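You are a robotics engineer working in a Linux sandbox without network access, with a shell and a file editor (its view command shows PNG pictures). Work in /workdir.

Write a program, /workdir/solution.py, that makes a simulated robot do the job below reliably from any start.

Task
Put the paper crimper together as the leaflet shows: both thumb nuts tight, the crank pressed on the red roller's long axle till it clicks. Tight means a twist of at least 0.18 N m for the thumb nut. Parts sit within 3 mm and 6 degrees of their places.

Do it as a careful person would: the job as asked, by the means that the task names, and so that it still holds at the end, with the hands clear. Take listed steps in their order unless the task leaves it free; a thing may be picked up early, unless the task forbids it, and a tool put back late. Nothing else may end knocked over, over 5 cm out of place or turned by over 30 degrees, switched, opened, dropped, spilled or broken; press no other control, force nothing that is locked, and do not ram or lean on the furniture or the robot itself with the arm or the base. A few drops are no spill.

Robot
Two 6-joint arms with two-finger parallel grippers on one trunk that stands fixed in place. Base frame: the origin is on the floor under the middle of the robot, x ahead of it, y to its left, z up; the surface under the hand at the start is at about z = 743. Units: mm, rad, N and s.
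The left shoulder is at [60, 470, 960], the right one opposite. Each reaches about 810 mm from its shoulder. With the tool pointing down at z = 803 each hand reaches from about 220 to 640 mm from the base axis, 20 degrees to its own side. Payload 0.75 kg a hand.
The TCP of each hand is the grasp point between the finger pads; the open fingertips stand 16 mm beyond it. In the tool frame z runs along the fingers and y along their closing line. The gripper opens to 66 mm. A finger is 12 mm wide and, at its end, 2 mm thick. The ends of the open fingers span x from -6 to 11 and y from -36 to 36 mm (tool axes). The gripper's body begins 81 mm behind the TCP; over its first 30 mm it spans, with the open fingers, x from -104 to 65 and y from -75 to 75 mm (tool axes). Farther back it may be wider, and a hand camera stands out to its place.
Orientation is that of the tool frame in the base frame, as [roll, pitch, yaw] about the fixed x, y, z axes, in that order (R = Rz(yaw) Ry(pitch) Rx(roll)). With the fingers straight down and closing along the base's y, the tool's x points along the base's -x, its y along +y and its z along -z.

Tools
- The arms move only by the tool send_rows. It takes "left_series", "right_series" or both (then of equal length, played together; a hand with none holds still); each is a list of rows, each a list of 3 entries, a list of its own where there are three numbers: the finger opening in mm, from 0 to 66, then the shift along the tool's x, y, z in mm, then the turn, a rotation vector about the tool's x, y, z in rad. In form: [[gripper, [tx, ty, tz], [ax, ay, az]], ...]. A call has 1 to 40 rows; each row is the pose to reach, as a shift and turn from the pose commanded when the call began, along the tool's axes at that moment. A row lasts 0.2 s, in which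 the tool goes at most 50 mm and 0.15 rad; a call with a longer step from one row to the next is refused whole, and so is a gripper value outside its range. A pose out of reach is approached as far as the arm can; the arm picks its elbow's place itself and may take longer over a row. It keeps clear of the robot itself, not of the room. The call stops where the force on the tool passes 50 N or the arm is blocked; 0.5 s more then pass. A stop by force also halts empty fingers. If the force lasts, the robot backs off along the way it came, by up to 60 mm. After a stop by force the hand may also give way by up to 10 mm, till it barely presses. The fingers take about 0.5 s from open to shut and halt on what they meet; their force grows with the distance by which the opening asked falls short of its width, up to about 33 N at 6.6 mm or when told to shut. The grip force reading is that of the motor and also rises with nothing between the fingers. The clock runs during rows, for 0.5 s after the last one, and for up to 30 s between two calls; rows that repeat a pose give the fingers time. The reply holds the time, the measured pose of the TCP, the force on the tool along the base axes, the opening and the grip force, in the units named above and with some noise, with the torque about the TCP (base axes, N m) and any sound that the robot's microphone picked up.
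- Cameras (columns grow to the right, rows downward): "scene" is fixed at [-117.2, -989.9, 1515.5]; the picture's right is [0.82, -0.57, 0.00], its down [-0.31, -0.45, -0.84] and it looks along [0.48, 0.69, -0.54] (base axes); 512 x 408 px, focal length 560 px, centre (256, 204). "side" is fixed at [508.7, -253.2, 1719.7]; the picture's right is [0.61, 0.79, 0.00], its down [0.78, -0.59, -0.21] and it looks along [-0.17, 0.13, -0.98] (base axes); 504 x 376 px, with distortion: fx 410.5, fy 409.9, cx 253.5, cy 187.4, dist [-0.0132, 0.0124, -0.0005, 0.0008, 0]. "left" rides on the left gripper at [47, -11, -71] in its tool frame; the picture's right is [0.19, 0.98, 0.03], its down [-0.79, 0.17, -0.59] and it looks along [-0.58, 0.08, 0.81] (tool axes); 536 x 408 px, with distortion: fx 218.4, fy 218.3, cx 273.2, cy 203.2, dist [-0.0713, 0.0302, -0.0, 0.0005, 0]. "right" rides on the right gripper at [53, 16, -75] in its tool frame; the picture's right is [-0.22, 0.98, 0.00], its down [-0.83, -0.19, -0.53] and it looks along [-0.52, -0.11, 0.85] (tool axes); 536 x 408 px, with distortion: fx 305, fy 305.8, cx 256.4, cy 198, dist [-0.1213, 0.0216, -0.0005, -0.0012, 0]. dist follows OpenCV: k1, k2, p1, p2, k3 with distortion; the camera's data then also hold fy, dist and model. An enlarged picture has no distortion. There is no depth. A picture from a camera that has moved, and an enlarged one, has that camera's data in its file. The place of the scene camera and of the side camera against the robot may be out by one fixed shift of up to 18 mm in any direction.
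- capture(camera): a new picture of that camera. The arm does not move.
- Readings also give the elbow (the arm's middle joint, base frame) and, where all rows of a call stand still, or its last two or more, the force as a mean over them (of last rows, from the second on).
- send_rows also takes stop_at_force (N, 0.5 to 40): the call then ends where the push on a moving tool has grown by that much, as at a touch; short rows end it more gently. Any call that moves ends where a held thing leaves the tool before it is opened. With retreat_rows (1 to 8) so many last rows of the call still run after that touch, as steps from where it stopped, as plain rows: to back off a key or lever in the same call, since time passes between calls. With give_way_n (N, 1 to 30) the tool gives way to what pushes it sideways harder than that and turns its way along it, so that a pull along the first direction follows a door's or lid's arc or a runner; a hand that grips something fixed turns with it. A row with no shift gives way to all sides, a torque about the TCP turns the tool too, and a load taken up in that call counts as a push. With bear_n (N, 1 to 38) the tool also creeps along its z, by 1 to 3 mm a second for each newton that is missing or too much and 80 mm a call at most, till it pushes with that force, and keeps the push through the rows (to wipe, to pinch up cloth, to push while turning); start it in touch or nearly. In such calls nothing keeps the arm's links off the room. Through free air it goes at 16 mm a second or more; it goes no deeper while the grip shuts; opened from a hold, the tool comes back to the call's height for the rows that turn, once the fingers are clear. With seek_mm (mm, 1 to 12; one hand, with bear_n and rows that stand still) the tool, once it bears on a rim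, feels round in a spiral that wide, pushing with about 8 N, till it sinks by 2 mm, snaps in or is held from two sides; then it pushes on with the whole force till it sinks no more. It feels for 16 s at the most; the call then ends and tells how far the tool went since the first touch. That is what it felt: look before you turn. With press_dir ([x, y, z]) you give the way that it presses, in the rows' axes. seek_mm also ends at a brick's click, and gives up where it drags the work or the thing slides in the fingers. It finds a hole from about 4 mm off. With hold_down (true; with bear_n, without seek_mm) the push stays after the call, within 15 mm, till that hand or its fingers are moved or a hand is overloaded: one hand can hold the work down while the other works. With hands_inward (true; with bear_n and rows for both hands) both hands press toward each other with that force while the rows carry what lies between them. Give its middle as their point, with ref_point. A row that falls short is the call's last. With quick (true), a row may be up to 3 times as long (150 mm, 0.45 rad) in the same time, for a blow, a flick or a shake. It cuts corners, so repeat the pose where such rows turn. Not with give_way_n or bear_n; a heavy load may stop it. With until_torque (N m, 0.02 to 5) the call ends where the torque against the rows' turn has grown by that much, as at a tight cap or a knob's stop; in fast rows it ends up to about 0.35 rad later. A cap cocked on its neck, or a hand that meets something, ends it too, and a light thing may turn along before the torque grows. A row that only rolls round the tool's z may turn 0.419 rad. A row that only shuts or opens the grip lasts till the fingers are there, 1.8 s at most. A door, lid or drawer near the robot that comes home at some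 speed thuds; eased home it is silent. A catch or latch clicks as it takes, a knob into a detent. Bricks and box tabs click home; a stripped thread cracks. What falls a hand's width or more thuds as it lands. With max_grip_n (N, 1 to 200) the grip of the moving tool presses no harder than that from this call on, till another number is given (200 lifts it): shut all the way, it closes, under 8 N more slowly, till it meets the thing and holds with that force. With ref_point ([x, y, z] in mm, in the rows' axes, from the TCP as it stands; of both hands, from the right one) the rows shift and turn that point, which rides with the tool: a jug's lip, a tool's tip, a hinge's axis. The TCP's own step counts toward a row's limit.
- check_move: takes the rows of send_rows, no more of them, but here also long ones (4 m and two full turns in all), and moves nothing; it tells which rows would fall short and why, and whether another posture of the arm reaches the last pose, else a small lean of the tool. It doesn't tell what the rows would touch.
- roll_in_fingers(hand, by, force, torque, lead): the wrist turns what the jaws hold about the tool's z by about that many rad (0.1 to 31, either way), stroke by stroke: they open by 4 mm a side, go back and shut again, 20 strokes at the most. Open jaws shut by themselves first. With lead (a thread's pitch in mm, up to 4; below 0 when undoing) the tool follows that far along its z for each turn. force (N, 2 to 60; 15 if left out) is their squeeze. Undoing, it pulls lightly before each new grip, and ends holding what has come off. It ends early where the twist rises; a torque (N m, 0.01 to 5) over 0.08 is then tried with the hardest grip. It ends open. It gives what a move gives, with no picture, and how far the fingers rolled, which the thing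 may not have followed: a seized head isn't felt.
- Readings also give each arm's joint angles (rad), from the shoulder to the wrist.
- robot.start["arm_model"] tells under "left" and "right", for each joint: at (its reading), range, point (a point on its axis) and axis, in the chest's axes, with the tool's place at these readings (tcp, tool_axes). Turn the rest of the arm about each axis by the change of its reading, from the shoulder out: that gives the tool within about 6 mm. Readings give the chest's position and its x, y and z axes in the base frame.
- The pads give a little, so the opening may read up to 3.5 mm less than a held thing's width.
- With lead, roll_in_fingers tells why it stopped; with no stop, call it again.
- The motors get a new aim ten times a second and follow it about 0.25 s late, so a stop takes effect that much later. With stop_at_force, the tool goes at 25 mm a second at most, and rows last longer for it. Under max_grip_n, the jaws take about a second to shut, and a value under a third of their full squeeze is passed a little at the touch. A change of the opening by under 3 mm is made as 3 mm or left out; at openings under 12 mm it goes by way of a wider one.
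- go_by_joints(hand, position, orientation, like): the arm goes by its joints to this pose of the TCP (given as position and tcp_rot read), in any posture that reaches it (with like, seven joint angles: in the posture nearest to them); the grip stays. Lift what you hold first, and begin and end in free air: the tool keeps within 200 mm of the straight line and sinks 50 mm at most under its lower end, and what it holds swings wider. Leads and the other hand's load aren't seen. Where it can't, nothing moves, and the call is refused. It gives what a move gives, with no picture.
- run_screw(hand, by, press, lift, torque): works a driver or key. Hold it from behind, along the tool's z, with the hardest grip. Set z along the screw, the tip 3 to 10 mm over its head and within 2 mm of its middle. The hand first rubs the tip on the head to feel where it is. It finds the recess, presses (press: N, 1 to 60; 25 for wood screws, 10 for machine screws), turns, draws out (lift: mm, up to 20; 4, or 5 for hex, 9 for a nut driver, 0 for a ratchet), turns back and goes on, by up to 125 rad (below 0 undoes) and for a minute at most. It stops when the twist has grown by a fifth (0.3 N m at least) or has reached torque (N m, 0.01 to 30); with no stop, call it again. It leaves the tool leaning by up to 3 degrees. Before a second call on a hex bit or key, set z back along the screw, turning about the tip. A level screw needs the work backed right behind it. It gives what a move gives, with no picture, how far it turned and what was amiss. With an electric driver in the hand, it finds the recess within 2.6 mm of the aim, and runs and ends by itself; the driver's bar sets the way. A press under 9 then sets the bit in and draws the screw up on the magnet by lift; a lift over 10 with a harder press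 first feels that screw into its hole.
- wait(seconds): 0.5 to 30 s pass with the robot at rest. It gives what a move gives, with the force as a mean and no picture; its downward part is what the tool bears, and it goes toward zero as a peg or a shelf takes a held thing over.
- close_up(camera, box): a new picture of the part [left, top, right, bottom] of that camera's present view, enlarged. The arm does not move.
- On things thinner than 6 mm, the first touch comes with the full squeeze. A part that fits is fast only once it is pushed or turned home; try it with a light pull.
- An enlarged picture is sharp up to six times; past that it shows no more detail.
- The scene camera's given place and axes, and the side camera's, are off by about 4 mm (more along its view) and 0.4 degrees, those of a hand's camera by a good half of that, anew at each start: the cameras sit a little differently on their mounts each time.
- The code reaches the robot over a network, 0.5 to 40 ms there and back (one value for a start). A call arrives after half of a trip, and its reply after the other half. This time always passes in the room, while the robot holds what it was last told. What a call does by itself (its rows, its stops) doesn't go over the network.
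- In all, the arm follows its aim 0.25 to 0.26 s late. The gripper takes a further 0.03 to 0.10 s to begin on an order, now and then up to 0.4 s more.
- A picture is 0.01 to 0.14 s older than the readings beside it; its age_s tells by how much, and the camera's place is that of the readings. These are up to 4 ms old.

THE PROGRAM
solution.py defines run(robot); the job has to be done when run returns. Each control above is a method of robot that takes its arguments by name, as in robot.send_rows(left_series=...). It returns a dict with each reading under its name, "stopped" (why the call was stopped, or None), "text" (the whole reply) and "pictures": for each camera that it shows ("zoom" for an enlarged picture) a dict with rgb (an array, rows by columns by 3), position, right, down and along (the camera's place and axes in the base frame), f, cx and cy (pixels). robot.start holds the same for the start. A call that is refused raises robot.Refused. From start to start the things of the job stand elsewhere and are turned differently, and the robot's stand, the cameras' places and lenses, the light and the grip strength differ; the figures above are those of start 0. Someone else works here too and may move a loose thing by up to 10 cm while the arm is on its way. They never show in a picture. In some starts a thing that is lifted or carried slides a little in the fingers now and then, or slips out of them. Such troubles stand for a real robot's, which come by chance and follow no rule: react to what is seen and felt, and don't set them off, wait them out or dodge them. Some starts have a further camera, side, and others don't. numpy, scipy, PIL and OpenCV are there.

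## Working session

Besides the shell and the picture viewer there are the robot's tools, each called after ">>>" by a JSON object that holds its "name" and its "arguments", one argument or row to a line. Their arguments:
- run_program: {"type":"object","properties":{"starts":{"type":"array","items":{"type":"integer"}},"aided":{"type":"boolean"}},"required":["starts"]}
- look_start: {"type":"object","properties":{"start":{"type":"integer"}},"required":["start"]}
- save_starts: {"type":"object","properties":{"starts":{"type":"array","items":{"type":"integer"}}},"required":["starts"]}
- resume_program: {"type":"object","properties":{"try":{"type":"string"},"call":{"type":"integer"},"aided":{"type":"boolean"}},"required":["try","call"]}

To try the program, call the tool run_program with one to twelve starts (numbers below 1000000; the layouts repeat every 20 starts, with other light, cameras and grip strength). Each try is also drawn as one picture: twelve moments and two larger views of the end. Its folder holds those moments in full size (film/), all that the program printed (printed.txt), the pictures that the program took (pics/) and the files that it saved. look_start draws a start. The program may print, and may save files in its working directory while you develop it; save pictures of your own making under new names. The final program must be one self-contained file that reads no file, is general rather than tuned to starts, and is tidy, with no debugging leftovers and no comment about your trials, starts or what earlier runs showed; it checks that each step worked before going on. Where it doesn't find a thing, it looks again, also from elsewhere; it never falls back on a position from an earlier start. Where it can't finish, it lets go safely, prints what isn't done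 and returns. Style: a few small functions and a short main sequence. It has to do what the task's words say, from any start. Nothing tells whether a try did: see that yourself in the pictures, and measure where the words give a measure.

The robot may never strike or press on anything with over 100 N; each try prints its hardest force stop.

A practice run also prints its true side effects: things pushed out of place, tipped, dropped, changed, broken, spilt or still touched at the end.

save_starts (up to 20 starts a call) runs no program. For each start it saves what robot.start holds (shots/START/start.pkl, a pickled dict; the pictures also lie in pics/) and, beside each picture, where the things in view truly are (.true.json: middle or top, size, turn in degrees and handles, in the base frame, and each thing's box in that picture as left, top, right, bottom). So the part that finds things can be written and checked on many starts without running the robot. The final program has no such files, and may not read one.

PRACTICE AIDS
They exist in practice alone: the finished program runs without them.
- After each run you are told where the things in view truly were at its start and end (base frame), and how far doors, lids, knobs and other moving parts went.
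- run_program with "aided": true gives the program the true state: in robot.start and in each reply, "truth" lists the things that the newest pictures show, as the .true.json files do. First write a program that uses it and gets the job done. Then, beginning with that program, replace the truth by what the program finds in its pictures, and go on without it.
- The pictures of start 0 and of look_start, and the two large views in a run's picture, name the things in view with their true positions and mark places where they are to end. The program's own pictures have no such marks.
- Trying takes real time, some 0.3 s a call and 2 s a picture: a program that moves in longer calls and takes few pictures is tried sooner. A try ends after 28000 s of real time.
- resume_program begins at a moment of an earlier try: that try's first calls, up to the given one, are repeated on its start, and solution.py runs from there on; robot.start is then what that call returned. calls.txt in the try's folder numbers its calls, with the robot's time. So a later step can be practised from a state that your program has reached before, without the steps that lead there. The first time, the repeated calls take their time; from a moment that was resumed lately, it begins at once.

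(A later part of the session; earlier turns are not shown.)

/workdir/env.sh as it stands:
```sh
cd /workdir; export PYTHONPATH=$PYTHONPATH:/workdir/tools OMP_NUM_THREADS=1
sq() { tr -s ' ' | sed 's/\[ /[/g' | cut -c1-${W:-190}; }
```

>>> {"name": "run_program", "arguments": {
  "starts": [1060,1061,1062,1063,1064,1065,1066,1067,1068,1069]
}}

```text
start 1060: the program ran to its end; ended at 1252 s after 773 calls; force stops 0; side effects: none; picture: runs/054_start1060/film.png
truly, at the start (base frame, mm): crimper frame middle [386.0, -377.0, 817.0], turned 109.0 degrees; red fluted roller middle [386.0, 82.0, 767.0], turned 1.0 degrees; yellow fluted roller middle [473.0, 81.0, 766.0], turned 46.0 degrees; bearing block middle [556.0, -370.0, 764.0], turned -26.0 degrees; bearing block middle [438.0, -292.0, 764.0], turned -23.0 degrees; top bridge middle [503.0, -364.0, 764.0], turned 80.0 degrees; thumb nut middle [517.0, -86.0, 759.0], turned -68.0 degrees; thumb nut middle [536.0, -208.0, 759.0], turned 166.0 degrees; hand crank middle [559.0, 76.0, 761.0], turned 37.0 degrees; purple project board middle [446.0, -148.0, 751.0], turned -97.0 degrees
truly, at the end (base frame, mm): crimper frame middle [370.0, -125.0, 817.0], turned 124.0 degrees; red fluted roller middle [365.0, -118.0, 804.0], turned 34.0 degrees; yellow fluted roller middle [370.0, -125.0, 833.0], turned 34.0 degrees; bearing block middle [405.0, -178.0, 848.0], turned -56.0 degrees; top bridge middle [370.0, -125.0, 865.0], turned 123.0 degrees; thumb nut middle [415.0, -171.0, 876.0], turned -44.0 degrees; thumb nut middle [325.0, -78.0, 876.0], turned -137.0 degrees; hand crank middle [302.0, -52.0, 799.0], turned -146.0 degrees

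start 1061: the program ran to its end; ended at 1289 s after 809 calls; force stops 0; side effects: none; picture: runs/054_start1061/film.png
truly, at the start (base frame, mm): crimper frame middle [373.0, 34.0, 803.0], turned -165.0 degrees; red fluted roller middle [344.0, 256.0, 754.0], turned -109.0 degrees; yellow fluted roller middle [425.0, 278.0, 754.0], turned 8.0 degrees; bearing block middle [578.0, 14.0, 751.0], turned -130.0 degrees; bearing block middle [356.0, 147.0, 751.0], turned -97.0 degrees; top bridge middle [600.0, -127.0, 751.0], turned 128.0 degrees; thumb nut middle [490.0, -141.0, 746.0], turned -146.0 degrees; thumb nut middle [632.0, -76.0, 746.0], turned 44.0 degrees; hand crank middle [525.0, 273.0, 748.0], turned -54.0 degrees; purple project board middle [460.0, 57.0, 739.0], turned -81.0 degrees
truly, at the end (base frame, mm): crimper frame middle [382.0, -13.0, 803.0], turned 112.0 degrees; red fluted roller middle [379.0, -5.0, 790.0], turned 22.0 degrees; yellow fluted roller middle [382.0, -13.0, 818.0], turned -158.0 degrees; bearing block middle [359.0, 44.0, 833.0], turned -68.0 degrees; bearing block middle [405.0, -69.0, 833.0], turned 112.0 degrees; top bridge middle [383.0, -12.0, 849.0], turned -68.0 degrees; thumb nut middle [416.0, -65.0, 860.0], turned -74.0 degrees; thumb nut middle [349.0, 40.0, 860.0], turned 150.0 degrees; hand crank middle [338.0, 71.0, 778.0], turned -158.0 degrees

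start 1062: the program ran to its end; ended at 1211 s after 789 calls; force stops 0; side effects: none; picture: runs/054_start1062/film.png
truly, at the start (base frame, mm): crimper frame middle [368.0, -196.0, 812.0], turned 56.0 degrees; red fluted roller middle [378.0, 205.0, 761.0], turned -3.0 degrees; yellow fluted roller middle [467.0, 199.0, 761.0], turned 33.0 degrees; bearing block middle [541.0, -26.0, 758.0], turned -132.0 degrees; bearing block middle [237.0, -268.0, 758.0], turned 115.0 degrees; top bridge middle [471.0, -264.0, 758.0], turned 91.0 degrees; thumb nut middle [300.0, 47.0, 753.0], turned -45.0 degrees; thumb nut middle [260.0, -153.0, 753.0], turned -111.0 degrees; hand crank middle [537.0, 182.0, 755.0], turned 141.0 degrees; purple project board middle [427.0, -32.0, 745.0], turned -100.0 degrees; crimper leaflet middle [743.0, -66.0, 870.0], turned -94.0 degrees
truly, at the end (base frame, mm): crimper frame middle [316.0, -92.0, 812.0], turned 105.0 degrees; red fluted roller middle [314.0, -83.0, 799.0], turned 15.0 degrees; yellow fluted roller middle [316.0, -91.0, 828.0], turned 15.0 degrees; bearing block middle [300.0, -30.0, 844.0], turned -75.0 degrees; bearing block middle [333.0, -154.0, 844.0], turned 105.0 degrees; top bridge middle [316.0, -91.0, 861.0], turned 105.0 degrees; thumb nut middle [288.0, -32.0, 871.0], turned -147.0 degrees; thumb nut middle [344.0, -151.0, 871.0], turned 15.0 degrees; hand crank middle [275.0, 0.0, 802.0], turned -165.0 degrees

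start 1063: the program ran to its end; ended at 1130 s after 720 calls; force stops 0; side effects: none; picture: runs/054_start1063/film.png
truly, at the start (base frame, mm): crimper frame middle [362.0, 81.0, 804.0], turned 104.0 degrees; red fluted roller middle [303.0, 250.0, 755.0], turned 21.0 degrees; yellow fluted roller middle [383.0, 280.0, 755.0], turned 14.0 degrees; bearing block middle [516.0, -163.0, 752.0], turned 123.0 degrees; bearing block middle [454.0, -239.0, 752.0], turned -59.0 degrees; top bridge middle [593.0, -142.0, 752.0], turned 91.0 degrees; thumb nut middle [369.0, -182.0, 747.0], turned 125.0 degrees; thumb nut middle [490.0, -243.0, 747.0], turned 105.0 degrees; hand crank middle [487.0, 311.0, 749.0], turned -148.0 degrees; purple project board middle [440.0, 62.0, 740.0], turned -75.0 degrees; crimper leaflet middle [763.0, 90.0, 865.0], turned -77.0 degrees
truly, at the end (base frame, mm): crimper frame middle [355.0, -12.0, 804.0], turned 104.0 degrees; red fluted roller middle [353.0, -4.0, 791.0], turned 14.0 degrees; yellow fluted roller middle [355.0, -13.0, 819.0], turned 14.0 degrees; bearing block middle [339.0, 48.0, 835.0], turned 104.0 degrees; bearing block middle [371.0, -72.0, 835.0], turned -76.0 degrees; top bridge middle [355.0, -12.0, 851.0], turned 104.0 degrees; thumb nut middle [381.0, -69.0, 862.0], turned -160.0 degrees; thumb nut middle [328.0, 45.0, 862.0], turned -153.0 degrees; hand crank middle [316.0, 77.0, 795.0], turned -166.0 degrees

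start 1064: the program ran to its end; ended at 1146 s after 748 calls; force stops 0; side effects: none; picture: runs/054_start1064/film.png
truly, at the start (base frame, mm): crimper frame middle [424.0, 5.0, 805.0], turned -133.0 degrees; red fluted roller middle [356.0, 230.0, 755.0], turned 7.0 degrees; yellow fluted roller middle [442.0, 241.0, 755.0], turned 0.0 degrees; bearing block middle [461.0, -88.0, 753.0], turned 12.0 degrees; bearing block middle [561.0, -2.0, 753.0], turned 61.0 degrees; top bridge middle [544.0, -208.0, 752.0], turned -89.0 degrees; thumb nut middle [445.0, -293.0, 747.0], turned -79.0 degrees; thumb nut middle [406.0, -294.0, 747.0], turned -144.0 degrees; hand crank middle [555.0, 225.0, 749.0], turned 24.0 degrees; purple project board middle [445.0, 11.0, 740.0], turned -89.0 degrees
truly, at the end (base frame, mm): crimper frame middle [342.0, -14.0, 805.0], turned 102.0 degrees; red fluted roller middle [340.0, -5.0, 792.0], turned 12.0 degrees; yellow fluted roller middle [341.0, -14.0, 821.0], turned 12.0 degrees; bearing block middle [355.0, -76.0, 836.0], turned -78.0 degrees; bearing block middle [329.0, 48.0, 836.0], turned 102.0 degrees; top bridge middle [342.0, -13.0, 853.0], turned -78.0 degrees; thumb nut middle [318.0, 46.0, 864.0], turned 26.0 degrees; thumb nut middle [366.0, -73.0, 864.0], turned -47.0 degrees; hand crank middle [307.0, 78.0, 797.0], turned -168.0 degrees

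start 1065: the program ran to its end; ended at 1528 s after 959 calls; force stops 0; side effects: none; picture: runs/054_start1065/film.png
truly, at the start (base frame, mm): crimper frame middle [449.0, -101.0, 811.0], turned 59.0 degrees; red fluted roller middle [456.0, 128.0, 761.0], turned -8.0 degrees; yellow fluted roller middle [541.0, 116.0, 761.0], turned 54.0 degrees; bearing block middle [333.0, 28.0, 748.0], turned -135.0 degrees; bearing block middle [453.0, -399.0, 759.0], turned -36.0 degrees; top bridge middle [526.0, -337.0, 759.0], turned -104.0 degrees; thumb nut middle [326.0, -360.0, 754.0], turned -70.0 degrees; thumb nut middle [465.0, -337.0, 754.0], turned 172.0 degrees; hand crank middle [626.0, 106.0, 756.0], turned 92.0 degrees; purple project board middle [487.0, -104.0, 747.0], turned -104.0 degrees
truly, at the end (base frame, mm): crimper frame middle [410.0, -127.0, 811.0], turned 119.0 degrees; red fluted roller middle [406.0, -119.0, 798.0], turned 29.0 degrees; yellow fluted roller middle [410.0, -127.0, 826.0], turned 29.0 degrees; bearing block middle [379.0, -72.0, 841.0], turned -61.0 degrees; bearing block middle [440.0, -181.0, 841.0], turned -61.0 degrees; top bridge middle [411.0, -127.0, 858.0], turned -61.0 degrees; thumb nut middle [450.0, -175.0, 868.0], turned -115.0 degrees; thumb nut middle [370.0, -78.0, 868.0], turned 166.0 degrees; hand crank middle [364.0, -43.0, 782.0], turned -17.0 degrees

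start 1066: the program ran to its end; ended at 1297 s after 841 calls; force stops 0; side effects: none; picture: runs/054_start1066/film.png
truly, at the start (base frame, mm): crimper frame middle [433.0, -115.0, 823.0], turned 126.0 degrees; red fluted roller middle [355.0, 117.0, 773.0], turned -3.0 degrees; yellow fluted roller middle [442.0, 113.0, 773.0], turned -10.0 degrees; bearing block middle [271.0, -367.0, 770.0], turned 85.0 degrees; bearing block middle [381.0, -338.0, 770.0], turned 148.0 degrees; top bridge middle [484.0, -325.0, 770.0], turned 96.0 degrees; thumb nut middle [240.0, -267.0, 765.0], turned -179.0 degrees; thumb nut middle [232.0, -343.0, 765.0], turned 53.0 degrees; hand crank middle [518.0, 84.0, 767.0], turned 90.0 degrees; purple project board middle [406.0, -114.0, 758.0], turned -99.0 degrees; crimper leaflet middle [737.0, -120.0, 882.0], turned -93.0 degrees
truly, at the end (base frame, mm): crimper frame middle [304.0, -92.0, 823.0], turned 103.0 degrees; red fluted roller middle [302.0, -83.0, 810.0], turned 13.0 degrees; yellow fluted roller middle [304.0, -92.0, 839.0], turned 13.0 degrees; bearing block middle [290.0, -30.0, 854.0], turned 103.0 degrees; bearing block middle [318.0, -153.0, 854.0], turned 103.0 degrees; top bridge middle [304.0, -91.0, 871.0], turned 103.0 degrees; thumb nut middle [329.0, -151.0, 881.0], turned 165.0 degrees; thumb nut middle [278.0, -33.0, 881.0], turned 76.0 degrees; hand crank middle [267.0, 0.0, 814.0], turned -167.0 degrees
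Trouble: the red roller doesn't go in
Trouble: the right arm stopped: out of reach

start 1067: the program ran to its end; ended at 1149 s after 754 calls; force stops 0; side effects: none; picture: runs/054_start1067/film.png
truly, at the start (base frame, mm): crimper frame middle [525.0, 29.0, 820.0], turned 91.0 degrees; red fluted roller middle [338.0, 153.0, 770.0], turned 20.0 degrees; yellow fluted roller middle [418.0, 184.0, 770.0], turned 14.0 degrees; bearing block middle [449.0, -179.0, 768.0], turned -170.0 degrees; bearing block middle [522.0, -150.0, 768.0], turned -101.0 degrees; top bridge middle [595.0, -228.0, 767.0], turned 109.0 degrees; thumb nut middle [589.0, -108.0, 763.0], turned -47.0 degrees; thumb nut middle [366.0, -192.0, 763.0], turned -155.0 degrees; hand crank middle [523.0, 211.0, 765.0], turned -128.0 degrees; purple project board middle [475.0, -35.0, 756.0], turned -75.0 degrees
truly, at the end (base frame, mm): crimper frame middle [377.0, -23.0, 820.0], turned 118.0 degrees; red fluted roller middle [373.0, -15.0, 807.0], turned 28.0 degrees; yellow fluted roller middle [377.0, -23.0, 835.0], turned -152.0 degrees; bearing block middle [406.0, -78.0, 850.0], turned -62.0 degrees; bearing block middle [348.0, 32.0, 850.0], turned -62.0 degrees; top bridge middle [378.0, -23.0, 867.0], turned 118.0 degrees; thumb nut middle [416.0, -73.0, 877.0], turned -98.0 degrees; thumb nut middle [338.0, 27.0, 877.0], turned -164.0 degrees; hand crank middle [319.0, 54.0, 811.0], turned -152.0 degrees
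Trouble: the first nut isn't where it was

start 1068: the program ran to its end; ended at 1225 s after 767 calls; force stops 0; side effects: none; picture: runs/054_start1068/film.png
truly, at the start (base frame, mm): crimper frame middle [414.0, -206.0, 815.0], turned 65.0 degrees; red fluted roller middle [367.0, 272.0, 763.0], turned 7.0 degrees; yellow fluted roller middle [456.0, 278.0, 763.0], turned 0.0 degrees; bearing block middle [589.0, -196.0, 761.0], turned -179.0 degrees; bearing block middle [506.0, -51.0, 761.0], turned 132.0 degrees; top bridge middle [533.0, -165.0, 760.0], turned 84.0 degrees; thumb nut middle [379.0, 16.0, 756.0], turned 57.0 degrees; thumb nut middle [302.0, -151.0, 756.0], turned -99.0 degrees; hand crank middle [537.0, 262.0, 757.0], turned 109.0 degrees; purple project board middle [448.0, 43.0, 748.0], turned -92.0 degrees
truly, at the end (base frame, mm): crimper frame middle [339.0, -83.0, 815.0], turned 117.0 degrees; red fluted roller middle [335.0, -74.0, 802.0], turned 27.0 degrees; yellow fluted roller middle [339.0, -82.0, 831.0], turned -153.0 degrees; bearing block middle [310.0, -25.0, 847.0], turned 117.0 degrees; bearing block middle [369.0, -140.0, 847.0], turned 117.0 degrees; top bridge middle [340.0, -82.0, 864.0], turned 117.0 degrees; thumb nut middle [300.0, -30.0, 875.0], turned -128.0 degrees; thumb nut middle [379.0, -135.0, 875.0], turned -2.0 degrees; hand crank middle [279.0, -1.0, 804.0], turned -153.0 degrees
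Trouble: the first nut has tipped in the fingers

start 1069: the program ran to its end; ended at 1118 s after 719 calls; force stops 0; side effects: none; picture: runs/054_start1069/film.png
truly, at the start (base frame, mm): crimper frame middle [453.0, -51.0, 815.0], turned -12.0 degrees; red fluted roller middle [377.0, 222.0, 765.0], turned 19.0 degrees; yellow fluted roller middle [292.0, 202.0, 765.0], turned 22.0 degrees; bearing block middle [349.0, -300.0, 762.0], turned 73.0 degrees; bearing block middle [477.0, -177.0, 762.0], turned -39.0 degrees; top bridge middle [528.0, -214.0, 762.0], turned -83.0 degrees; thumb nut middle [294.0, -115.0, 757.0], turned 127.0 degrees; thumb nut middle [346.0, -213.0, 757.0], turned -124.0 degrees; hand crank middle [470.0, 252.0, 759.0], turned 70.0 degrees; purple project board middle [405.0, -7.0, 750.0], turned -83.0 degrees; crimper leaflet middle [682.0, 58.0, 874.0], turned -81.0 degrees
truly, at the end (base frame, mm): crimper frame middle [366.0, -15.0, 815.0], turned 106.0 degrees; red fluted roller middle [363.0, -7.0, 802.0], turned 16.0 degrees; yellow fluted roller middle [365.0, -16.0, 831.0], turned -164.0 degrees; bearing block middle [348.0, 45.0, 846.0], turned 106.0 degrees; bearing block middle [383.0, -76.0, 846.0], turned -74.0 degrees; top bridge middle [365.0, -15.0, 863.0], turned -74.0 degrees; thumb nut middle [337.0, 42.0, 874.0], turned 87.0 degrees; thumb nut middle [394.0, -73.0, 874.0], turned -159.0 degrees; hand crank middle [342.0, 79.0, 786.0], turned 16.0 degrees
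```

```bash
. /workdir/env.sh; cd /workdir; ls runs/054_start1065/pics | tail -4; ls runs/054_start1065/pics | wc -l; python - <<'E'
import glob,cv2,numpy as np
ims=[]
def last(s,k):
    f=sorted(glob.glob(f'/workdir/runs/054_start{s}/pics/*.png'),key=lambda p:int(p.split('/')[-1].split('_')[0]))[k]
    im=cv2.resize(cv2.imread(f),(400,304)); cv2.putText(im,f'{s} '+f.split('/')[-1],(5,18),0,0.55,(0,0,255),2); return im
ims=[last(1065,k) for k in (-4,-3,-2,-1)]+[last(1060,k) for k in (-4,-3,-2,-1)]
cv2.imwrite('/workdir/view/b.png',np.vstack([np.hstack(ims[:4]),np.hstack(ims[4:])]))
E
```

```text
987_zoom.json
987_zoom.png
995_zoom.json
995_zoom.png
630
```

View /workdir/view/b.png

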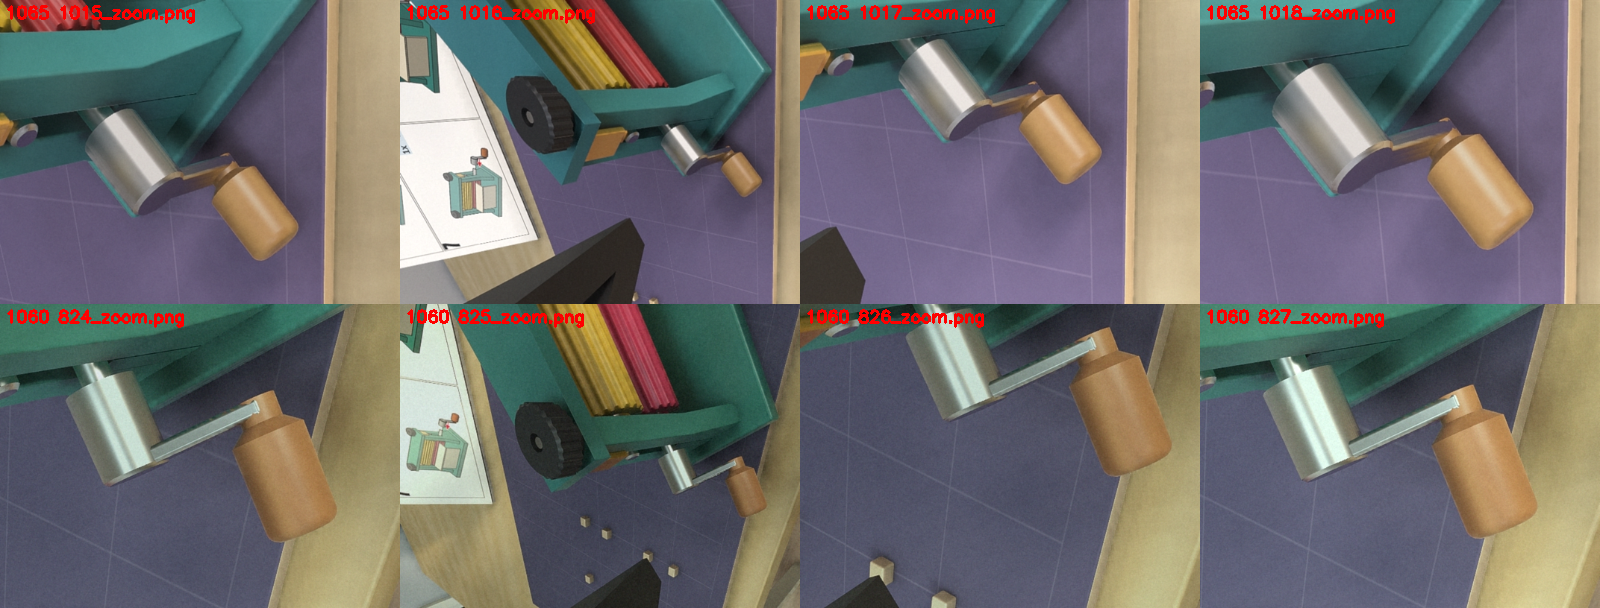

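```bash
. /workdir/env.sh; cd /workdir; md5sum solution.py old/solution_054.py; wc -l solution.py; ls
```

```text
585020f521f202707ddc863c5fd7e253  solution.py
585020f521f202707ddc863c5fd7e253  old/solution_054.py
1837 solution.py
env.sh
exp
old
pics
runs
shots
solution.py
src
src_029
src_031
src_040
src_041
src_042
src_045
src_046
src_050
src_053
start0
tools
view
```

>>> {"name": "run_program", "arguments": {
  "starts": [1070,1071,1072,1073,1074,1075,1076,1077,1078,1079]
}}

```text
start 1070: the program ran to its end; ended at 1324 s after 887 calls; force stops 0; side effects: none; picture: runs/055_start1070/film.png
truly, at the start (base frame, mm): crimper frame middle [532.0, -105.0, 805.0], turned -34.0 degrees; red fluted roller middle [433.0, 169.0, 755.0], turned -1.0 degrees; yellow fluted roller middle [520.0, 167.0, 755.0], turned -7.0 degrees; bearing block middle [482.0, -375.0, 753.0], turned 144.0 degrees; bearing block middle [370.0, -83.0, 753.0], turned -168.0 degrees; top bridge middle [539.0, -284.0, 749.0], turned 16.0 degrees; thumb nut middle [571.0, -29.0, 747.0], turned -48.0 degrees; thumb nut middle [320.0, -367.0, 747.0], turned 112.0 degrees; hand crank middle [628.0, 154.0, 749.0], turned -134.0 degrees; purple project board middle [490.0, -62.0, 740.0], turned -97.0 degrees
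truly, at the end (base frame, mm): crimper frame middle [471.0, -97.0, 805.0], turned 120.0 degrees; red fluted roller middle [465.0, -89.0, 793.0], turned 29.0 degrees; yellow fluted roller middle [470.0, -97.0, 821.0], turned -150.0 degrees; bearing block middle [439.0, -42.0, 837.0], turned 120.0 degrees; bearing block middle [501.0, -152.0, 837.0], turned -60.0 degrees; top bridge middle [470.0, -98.0, 854.0], turned 120.0 degrees; thumb nut middle [429.0, -48.0, 864.0], turned 47.0 degrees; thumb nut middle [512.0, -147.0, 864.0], turned 179.0 degrees; hand crank middle [408.0, -20.0, 792.0], turned -151.0 degrees

start 1071: the program ran to its end; ended at 1271 s after 812 calls; force stops 0; side effects: none; picture: runs/055_start1071/film.png
truly, at the start (base frame, mm): crimper frame middle [541.0, -9.0, 805.0], turned -64.0 degrees; red fluted roller middle [329.0, 211.0, 754.0], turned 13.0 degrees; yellow fluted roller middle [413.0, 235.0, 754.0], turned 10.0 degrees; bearing block middle [440.0, -4.0, 752.0], turned 174.0 degrees; bearing block middle [645.0, -230.0, 752.0], turned -69.0 degrees; top bridge middle [584.0, -214.0, 749.0], turned 51.0 degrees; thumb nut middle [299.0, 55.0, 747.0], turned -62.0 degrees; thumb nut middle [363.0, -229.0, 747.0], turned 89.0 degrees; hand crank middle [499.0, 268.0, 748.0], turned 148.0 degrees; purple project board middle [452.0, 6.0, 739.0], turned -80.0 degrees; crimper leaflet middle [773.0, 124.0, 864.0], turned -90.0 degrees
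truly, at the end (base frame, mm): crimper frame middle [339.0, -80.0, 805.0], turned 106.0 degrees; red fluted roller middle [336.0, -71.0, 792.0], turned 16.0 degrees; yellow fluted roller middle [338.0, -80.0, 821.0], turned -164.0 degrees; bearing block middle [357.0, -141.0, 836.0], turned 106.0 degrees; bearing block middle [321.0, -19.0, 836.0], turned -74.0 degrees; top bridge middle [339.0, -80.0, 853.0], turned 106.0 degrees; thumb nut middle [310.0, -22.0, 864.0], turned -61.0 degrees; thumb nut middle [368.0, -138.0, 864.0], turned 135.0 degrees; hand crank middle [311.0, 15.0, 776.0], turned 15.0 degrees
Trouble: the left arm stopped: stopped in row 1 (left hand): the held thing left the tool; the commanded pose is now the measured one
Trouble: the fingers don't get round the bridge

start 1072: the program ran to its end; ended at 1499 s after 933 calls; force stops 0; side effects: none; picture: runs/055_start1072/film.png
truly, at the start (base frame, mm): crimper frame middle [320.0, -46.0, 806.0], turned 80.0 degrees; red fluted roller middle [323.0, 237.0, 755.0], turned 78.0 degrees; yellow fluted roller middle [411.0, 250.0, 755.0], turned 2.0 degrees; bearing block middle [459.0, 141.0, 753.0], turned 121.0 degrees; bearing block middle [445.0, -128.0, 753.0], turned 20.0 degrees; top bridge middle [533.0, -217.0, 752.0], turned 76.0 degrees; thumb nut middle [544.0, 64.0, 747.0], turned -54.0 degrees; thumb nut middle [516.0, -76.0, 747.0], turned -55.0 degrees; hand crank middle [518.0, 255.0, 749.0], turned -73.0 degrees; purple project board middle [420.0, 15.0, 740.0], turned -88.0 degrees; crimper leaflet middle [720.0, 137.0, 864.0], turned -84.0 degrees
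truly, at the end (base frame, mm): crimper frame middle [306.0, 21.0, 806.0], turned 99.0 degrees; red fluted roller middle [305.0, 29.0, 793.0], turned 9.0 degrees; yellow fluted roller middle [306.0, 20.0, 822.0], turned 9.0 degrees; bearing block middle [296.0, 84.0, 838.0], turned 99.0 degrees; bearing block middle [316.0, -43.0, 838.0], turned -81.0 degrees; top bridge middle [306.0, 20.0, 856.0], turned 100.0 degrees; thumb nut middle [328.0, -41.0, 866.0], turned -95.0 degrees; thumb nut middle [284.0, 82.0, 866.0], turned 6.0 degrees; hand crank middle [304.0, 121.0, 785.0], turned 9.0 degrees
Trouble: the left arm stopped: stopped in row 15 (left hand): the held thing left the tool; the commanded pose is now the measured one

start 1073: the program ran to its end; ended at 1460 s after 937 calls; force stops 0; side effects: none; picture: runs/055_start1073/film.png
truly, at the start (base frame, mm): crimper frame middle [468.0, -23.0, 810.0], turned -83.0 degrees; red fluted roller middle [351.0, 267.0, 759.0], turned 14.0 degrees; yellow fluted roller middle [437.0, 287.0, 759.0], turned 7.0 degrees; bearing block middle [445.0, 107.0, 756.0], turned 122.0 degrees; bearing block middle [378.0, -46.0, 756.0], turned 42.0 degrees; top bridge middle [570.0, -178.0, 756.0], turned 105.0 degrees; thumb nut middle [376.0, -284.0, 751.0], turned -101.0 degrees; thumb nut middle [560.0, -46.0, 751.0], turned 4.0 degrees; hand crank middle [524.0, 316.0, 753.0], turned 97.0 degrees; purple project board middle [464.0, 54.0, 743.0], turned -83.0 degrees
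truly, at the end (base frame, mm): crimper frame middle [339.0, 97.0, 810.0], turned 106.0 degrees; red fluted roller middle [336.0, 105.0, 797.0], turned 16.0 degrees; yellow fluted roller middle [339.0, 96.0, 826.0], turned 16.0 degrees; bearing block middle [321.0, 158.0, 842.0], turned 106.0 degrees; bearing block middle [357.0, 35.0, 842.0], turned -74.0 degrees; top bridge middle [340.0, 97.0, 859.0], turned 106.0 degrees; thumb nut middle [310.0, 155.0, 870.0], turned -51.0 degrees; thumb nut middle [369.0, 38.0, 870.0], turned 25.0 degrees; hand crank middle [295.0, 187.0, 800.0], turned -164.0 degrees
Trouble: the fingers don't get round the crank

start 1074: the program ran to its end; ended at 1057 s after 696 calls; force stops 0; side effects: none; picture: runs/055_start1074/film.png
truly, at the start (base frame, mm): crimper frame middle [455.0, 18.0, 820.0], turned 175.0 degrees; red fluted roller middle [370.0, 292.0, 769.0], turned -175.0 degrees; yellow fluted roller middle [284.0, 267.0, 769.0], turned 129.0 degrees; bearing block middle [397.0, 182.0, 766.0], turned 142.0 degrees; bearing block middle [512.0, -239.0, 766.0], turned -111.0 degrees; top bridge middle [549.0, -149.0, 765.0], turned -80.0 degrees; thumb nut middle [318.0, 62.0, 761.0], turned 23.0 degrees; thumb nut middle [422.0, -241.0, 761.0], turned -29.0 degrees; hand crank middle [459.0, 286.0, 763.0], turned -161.0 degrees; purple project board middle [412.0, 58.0, 753.0], turned -80.0 degrees; crimper leaflet middle [733.0, 120.0, 877.0], turned -71.0 degrees
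truly, at the end (base frame, mm): crimper frame middle [330.0, -61.0, 820.0], turned 122.0 degrees; red fluted roller middle [325.0, -53.0, 807.0], turned 32.0 degrees; yellow fluted roller middle [330.0, -61.0, 837.0], turned 32.0 degrees; bearing block middle [296.0, -5.0, 853.0], turned 122.0 degrees; bearing block middle [364.0, -116.0, 853.0], turned -58.0 degrees; top bridge middle [330.0, -60.0, 870.0], turned -58.0 degrees; thumb nut middle [286.0, -11.0, 881.0], turned 41.0 degrees; thumb nut middle [375.0, -110.0, 881.0], turned -32.0 degrees; hand crank middle [263.0, 17.0, 811.0], turned -148.0 degrees

start 1075: the program ran to its end; ended at 1346 s after 856 calls; force stops 0; side effects: none; picture: runs/055_start1075/film.png
truly, at the start (base frame, mm): crimper frame middle [507.0, -47.0, 808.0], turned -76.0 degrees; red fluted roller middle [305.0, 144.0, 756.0], turned 10.0 degrees; yellow fluted roller middle [393.0, 159.0, 756.0], turned 2.0 degrees; bearing block middle [381.0, 27.0, 754.0], turned 84.0 degrees; bearing block middle [420.0, -93.0, 754.0], turned 159.0 degrees; top bridge middle [531.0, -281.0, 753.0], turned -84.0 degrees; thumb nut middle [445.0, -223.0, 748.0], turned -97.0 degrees; thumb nut middle [392.0, -201.0, 748.0], turned -146.0 degrees; hand crank middle [477.0, 155.0, 750.0], turned -140.0 degrees; purple project board middle [407.0, -79.0, 741.0], turned -87.0 degrees; crimper leaflet middle [727.0, -53.0, 865.0], turned -99.0 degrees
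truly, at the end (base frame, mm): crimper frame middle [431.0, 7.0, 808.0], turned 74.0 degrees; red fluted roller middle [434.0, 16.0, 795.0], turned -16.0 degrees; yellow fluted roller middle [431.0, 7.0, 825.0], turned -16.0 degrees; bearing block middle [449.0, 70.0, 841.0], turned 74.0 degrees; bearing block middle [413.0, -56.0, 841.0], turned 74.0 degrees; top bridge middle [432.0, 7.0, 858.0], turned -106.0 degrees; thumb nut middle [425.0, -60.0, 869.0], turned -62.0 degrees; thumb nut middle [438.0, 73.0, 869.0], turned -28.0 degrees; hand crank middle [442.0, 108.0, 794.0], turned 164.0 degrees

start 1076: the program ran to its end; ended at 1172 s after 723 calls; force stops 0; side effects: none; picture: runs/055_start1076/film.png
truly, at the start (base frame, mm): crimper frame middle [317.0, -143.0, 805.0], turned -155.0 degrees; red fluted roller middle [287.0, 31.0, 757.0], turned -10.0 degrees; yellow fluted roller middle [370.0, 19.0, 757.0], turned -66.0 degrees; bearing block middle [426.0, -476.0, 743.0], turned 46.0 degrees; bearing block middle [248.0, -292.0, 754.0], turned -1.0 degrees; top bridge middle [343.0, -410.0, 754.0], turned -89.0 degrees; thumb nut middle [429.0, -277.0, 749.0], turned 175.0 degrees; thumb nut middle [417.0, -392.0, 749.0], turned -142.0 degrees; hand crank middle [448.0, -18.0, 751.0], turned 10.0 degrees; purple project board middle [315.0, -196.0, 742.0], turned -105.0 degrees; crimper leaflet middle [624.0, -206.0, 867.0], turned -106.0 degrees
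truly, at the end (base frame, mm): crimper frame middle [310.0, -122.0, 805.0], turned -107.0 degrees; red fluted roller middle [307.0, -130.0, 793.0], turned 163.0 degrees; yellow fluted roller middle [310.0, -122.0, 820.0], turned -17.0 degrees; bearing block middle [328.0, -63.0, 835.0], turned 73.0 degrees; bearing block middle [292.0, -180.0, 835.0], turned -107.0 degrees; top bridge middle [310.0, -122.0, 852.0], turned -107.0 degrees; thumb nut middle [317.0, -60.0, 862.0], turned -126.0 degrees; thumb nut middle [302.0, -184.0, 862.0], turned -151.0 degrees; hand crank middle [297.0, -216.0, 788.0], turned -17.0 degrees; purple project board middle [314.0, -196.0, 742.0], turned -105.0 degrees

start 1077: the program ran to its end; ended at 1081 s after 710 calls; force stops 0; side effects: none; picture: runs/055_start1077/film.png
truly, at the start (base frame, mm): crimper frame middle [430.0, 54.0, 813.0], turned -5.0 degrees; red fluted roller middle [333.0, 228.0, 764.0], turned 11.0 degrees; yellow fluted roller middle [417.0, 244.0, 764.0], turned 4.0 degrees; bearing block middle [497.0, -56.0, 761.0], turned 87.0 degrees; bearing block middle [430.0, -272.0, 761.0], turned 122.0 degrees; top bridge middle [532.0, -213.0, 761.0], turned -87.0 degrees; thumb nut middle [605.0, -228.0, 756.0], turned 73.0 degrees; thumb nut middle [578.0, 10.0, 756.0], turned -100.0 degrees; hand crank middle [527.0, 252.0, 758.0], turned 154.0 degrees; purple project board middle [436.0, 17.0, 749.0], turned -85.0 degrees
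truly, at the end (base frame, mm): crimper frame middle [352.0, -13.0, 813.0], turned 110.0 degrees; red fluted roller middle [349.0, -5.0, 801.0], turned 20.0 degrees; yellow fluted roller middle [352.0, -13.0, 829.0], turned 20.0 degrees; bearing block middle [373.0, -72.0, 844.0], turned 110.0 degrees; bearing block middle [331.0, 46.0, 844.0], turned 110.0 degrees; top bridge middle [352.0, -13.0, 861.0], turned -70.0 degrees; thumb nut middle [320.0, 42.0, 872.0], turned 86.0 degrees; thumb nut middle [384.0, -68.0, 872.0], turned -161.0 degrees; hand crank middle [304.0, 72.0, 805.0], turned -160.0 degrees

start 1078: the program ran to its end; ended at 1290 s after 849 calls; force stops 0; side effects: none; picture: runs/055_start1078/film.png
truly, at the start (base frame, mm): crimper frame middle [464.0, -39.0, 821.0], turned -88.0 degrees; red fluted roller middle [437.0, 198.0, 769.0], turned -6.0 degrees; yellow fluted roller middle [527.0, 190.0, 769.0], turned -62.0 degrees; bearing block middle [610.0, 15.0, 766.0], turned -79.0 degrees; bearing block middle [565.0, -14.0, 766.0], turned 61.0 degrees; top bridge middle [525.0, -298.0, 766.0], turned -83.0 degrees; thumb nut middle [321.0, -115.0, 761.0], turned 122.0 degrees; thumb nut middle [375.0, -24.0, 761.0], turned -30.0 degrees; hand crank middle [623.0, 183.0, 763.0], turned 125.0 degrees; purple project board middle [479.0, -45.0, 753.0], turned -102.0 degrees
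truly, at the end (base frame, mm): crimper frame middle [429.0, -144.0, 821.0], turned 123.0 degrees; red fluted roller middle [424.0, -136.0, 807.0], turned 33.0 degrees; yellow fluted roller middle [430.0, -144.0, 837.0], turned -147.0 degrees; bearing block middle [465.0, -199.0, 853.0], turned -57.0 degrees; bearing block middle [393.0, -89.0, 853.0], turned -57.0 degrees; top bridge middle [430.0, -144.0, 871.0], turned 123.0 degrees; thumb nut middle [383.0, -95.0, 882.0], turned 78.0 degrees; thumb nut middle [475.0, -192.0, 882.0], turned -149.0 degrees; hand crank middle [374.0, -59.0, 790.0], turned 32.0 degrees

start 1079: the program ran to its end; ended at 1151 s after 735 calls; force stops 0; side effects: none; picture: runs/055_start1079/film.png
truly, at the start (base frame, mm): crimper frame middle [384.0, 52.0, 803.0], turned 10.0 degrees; red fluted roller middle [401.0, 299.0, 753.0], turned 170.0 degrees; yellow fluted roller middle [488.0, 293.0, 753.0], turned 43.0 degrees; bearing block middle [348.0, -102.0, 750.0], turned -77.0 degrees; bearing block middle [463.0, -12.0, 750.0], turned 42.0 degrees; top bridge middle [489.0, -171.0, 750.0], turned 81.0 degrees; thumb nut middle [537.0, -178.0, 745.0], turned 135.0 degrees; thumb nut middle [568.0, -118.0, 745.0], turned 15.0 degrees; hand crank middle [570.0, 270.0, 747.0], turned 4.0 degrees; purple project board middle [448.0, 65.0, 738.0], turned -100.0 degrees
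truly, at the end (base frame, mm): crimper frame middle [331.0, 24.0, 803.0], turned 97.0 degrees; red fluted roller middle [330.0, 32.0, 791.0], turned 7.0 degrees; yellow fluted roller middle [331.0, 23.0, 819.0], turned -173.0 degrees; bearing block middle [338.0, -40.0, 835.0], turned -83.0 degrees; bearing block middle [323.0, 86.0, 835.0], turned 97.0 degrees; top bridge middle [331.0, 23.0, 852.0], turned 97.0 degrees; thumb nut middle [350.0, -38.0, 862.0], turned -72.0 degrees; thumb nut middle [312.0, 85.0, 862.0], turned 111.0 degrees; hand crank middle [322.0, 121.0, 774.0], turned 7.0 degrees
```

```bash
. /workdir/env.sh; cd /workdir; for s in 1070 1071 1072 1073 1074 1075 1076 1077 1078 1079; do echo "== $s"; cat runs/055_start$s/printed.txt | cut -c1-200; done; ls runs/055_start1071; head -c 1500 runs/055_start1071/calls.txt; echo; grep -n -i -E "left the tool|thud|click" runs/055_start107[12]/calls.txt | cut -c1-260 | head -20
```

```text
== 1070
== 1071
Trouble: the left arm stopped: stopped in row 1 (left hand): the held thing left the tool; the commanded pose is now the measured one
Trouble: the fingers don't get round the bridge
== 1072
Trouble: the left arm stopped: stopped in row 15 (left hand): the held thing left the tool; the commanded pose is now the measured one
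== 1073
Trouble: the fingers don't get round the crank
== 1074
== 1075
== 1076
== 1077
== 1078
== 1079
calls.txt
film
film.png
pics
printed.txt
solution.py
1 2.3 s send_rows
2 3.1 s go_by_joints
3 6.2 s send_rows
4 7.0 s go_by_joints
5 7.1 s close_up
6 7.1 s close_up
7 7.2 s close_up
8 7.3 s close_up
9 10.9 s send_rows
10 10.9 s close_up
11 11.1 s close_up
12 12.2 s close_up
13 13.3 s close_up
14 20.0 s send_rows
15 20.1 s close_up
16 20.3 s close_up
17 25.6 s send_rows
18 26.4 s go_by_joints
19 29.8 s send_rows
20 29.8 s close_up
21 30.0 s close_up
22 34.5 s send_rows
23 35.2 s go_by_joints
24 38.8 s send_rows
25 38.9 s close_up
26 45.0 s send_rows
27 45.1 s close_up
28 53.0 s send_rows
29 53.1 s close_up
30 58.6 s send_rows
31 59.3 s go_by_joints
32 64.2 s send_rows
33 64.3 s close_up
34 71.0 s send_rows
35 71.1 s close_up
36 77.8 s send_rows
37 77.8 s close_up
38 81.0 s send_rows
39 81.0 s close_up
40 81.2 s close_up
41 82.0 s close_up
42 82.6 s close_up
43 83.5 s close_up
44 84.4 s close_up
45 85.4 s close_up
46 86.5 s close_up
47 87.5 s close_up
48 88.6 s close_up
49 88.9 s close_up
50 89.1 s close_up
51 94.6 s send_rows
52 94.6 s close_up
53 94.9 s close_up
54 95.8 s close_up
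55 96.8 s close_up
56 97.7 s close_up
57 104.9 s send_rows
58 104.9 s close_up
59 105.2 s close_up
60 106.4 s close_up
61 107.3 s close_up
62 108.3 s close_up
63 114.5 s send_rows
64 114.5 s close_up
65 114.9 s close_up
66 118.7 s send_rows
67 119.5 s go_by_joints
68 121.5 s send_rows
69 121.5 s close_up
70 121.7 s close_up
71 122.8 s close_up
72 123.7 s close_up
73 124.8 s close_up
74 129.2 s send_rows
75 129.2 s close_up
76 129.4 s close_up
77 129.9
```

View /workdir/runs/055_start1071/film.png

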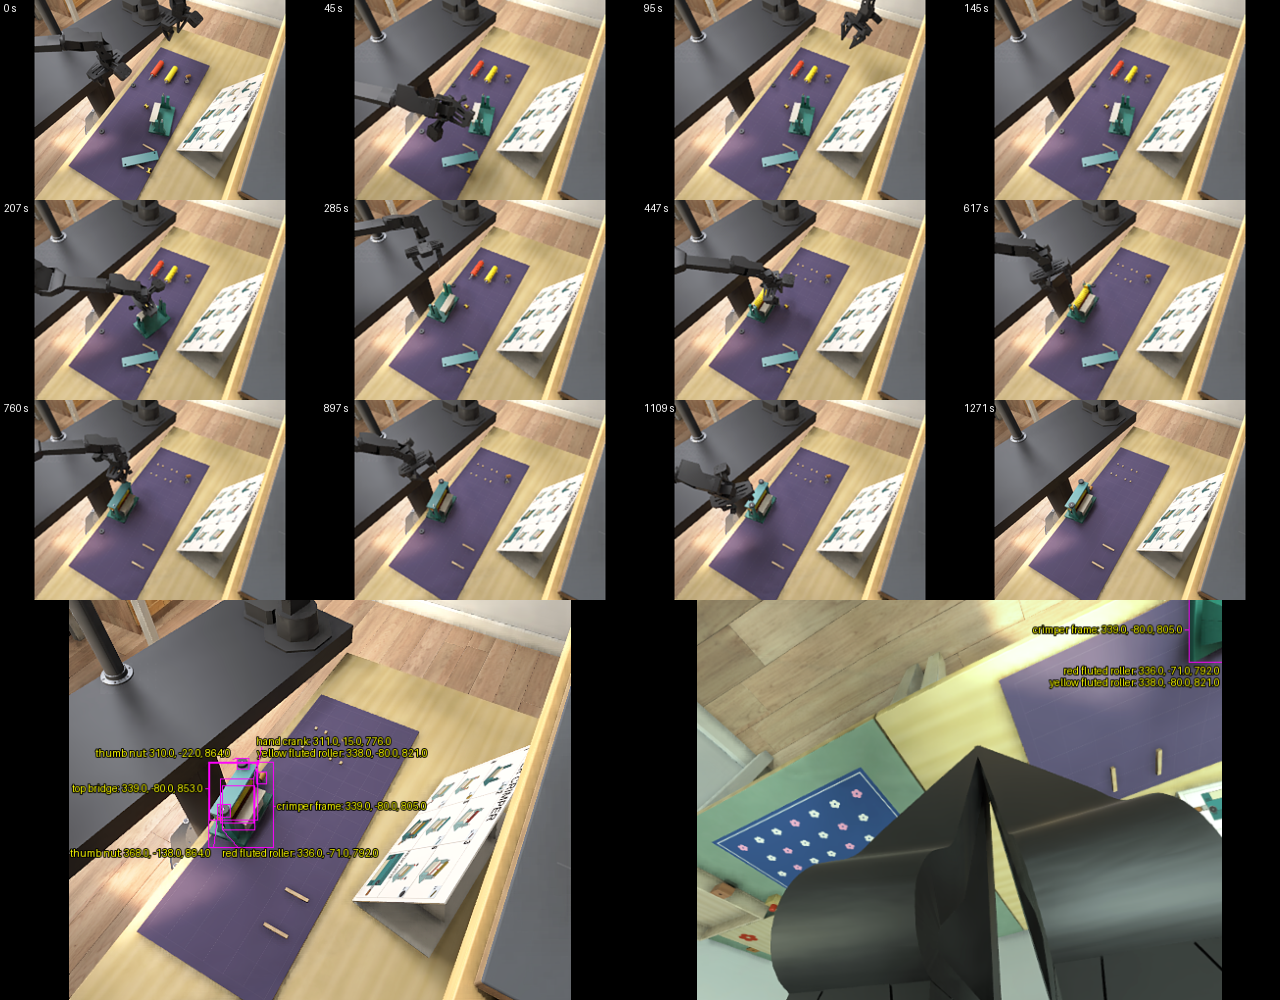

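```bash
. /workdir/env.sh; cd /workdir; cat src/z_main.py; grep -n -i -E "click|TIGHT|thud" solution.py | cut -c1-170
```

```text
def fit_next(bench, parts):
    """Fits the first of these parts. A nut is tightened, and then the other one is gone over once more."""
    install(bench, parts)
    for nut in bench.nuts[::-1]:
        if parts[0].kind is NUT and nut.bearer is bench.frame:
            tighten(bench, nut)


def run(robot):
    bench = Bench(robot)
    to_do = [bench.red, bench.yellow, *bench.blocks, bench.bridge, *bench.nuts, bench.crank]
    try:
        persist(bench, survey, tries=2)
        while to_do:
            persist(bench, fit_next, to_do)
            to_do.pop(0)
    except Mishap:
        print("Not fitted: " + ", ".join(part.name for part in to_do))
        with suppress(Mishap, robot.Refused):
            recover(bench)
    with suppress(Mishap, robot.Refused):
        park(bench, *bench.arms)
896:    def clicked(self):
971:        expected, tight, hidden = relative(), self.belief.spread(relative), self.cover(arm, part)
973:        blur, px = np.sqrt(np.trace(tight[:3, :3]) / 3), 1 / norm(expected[:3, 3])
979:        fits = [fit(view, part.shape, T, expected, tight + slack, hidden, width * px) for T, width in starts]
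987:        if off @ np.linalg.solve(np.eye(6) + information @ tight, information @ off) > 25:
989:        self.take_in(relative, found, expected, tight + slack, trust)
1622:    """Feels the held crank onto the axle with the lightest push; tells whether that made it click."""
1628:    if not bench.clicked():
1630:    return bench.clicked()
1634:    """Presses the held crank on, ever harder, till it clicks. If it doesn't, or slips, it is eased back."""
1642:        if bench.clicked():
1648:    """Pushes on the crank's hub with the closed fingertips, ever harder, till it clicks."""
1659:        if not bench.clicked():
1681:            return part is not bench.crank or bench.clicked()
1694:    if kind is CRANK and not bench.clicked():
1699:        if not bench.clicked():
1725:    """Turns on in small steps, bearing down so that the frame stays; tells whether the nut is tight."""
1737:def tighten(bench, nut):
1738:    """Runs a nut down its stud, stroke by stroke, till two grips in a row find it tight."""
1742:    arm, stroke, tight = bench.arm_for(nut.pose()[:3, 3]), 2.4, 0
1753:        tight = tight + 1 if (tight or arm.roll(2 * stroke, 0.15, until_torque=0.1)) and wring(arm) else 0
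1755:        bench.frame.loosen(level_doubt(bench.frame.pose(), 1, 0, 0.05 if tight else 0.01, 0))
1756:        sunk = THREAD if tight else PITCH * stroke / np.pi
1758:        if tight == 2:
1764:    expect(tight and sits(bench, nut, [THREAD]), f"the {nut.name} isn't tight on the bridge")
1817:    """Fits the first of these parts. A nut is tightened, and then the other one is gone over once more."""
1821:            tighten(bench, nut)
```

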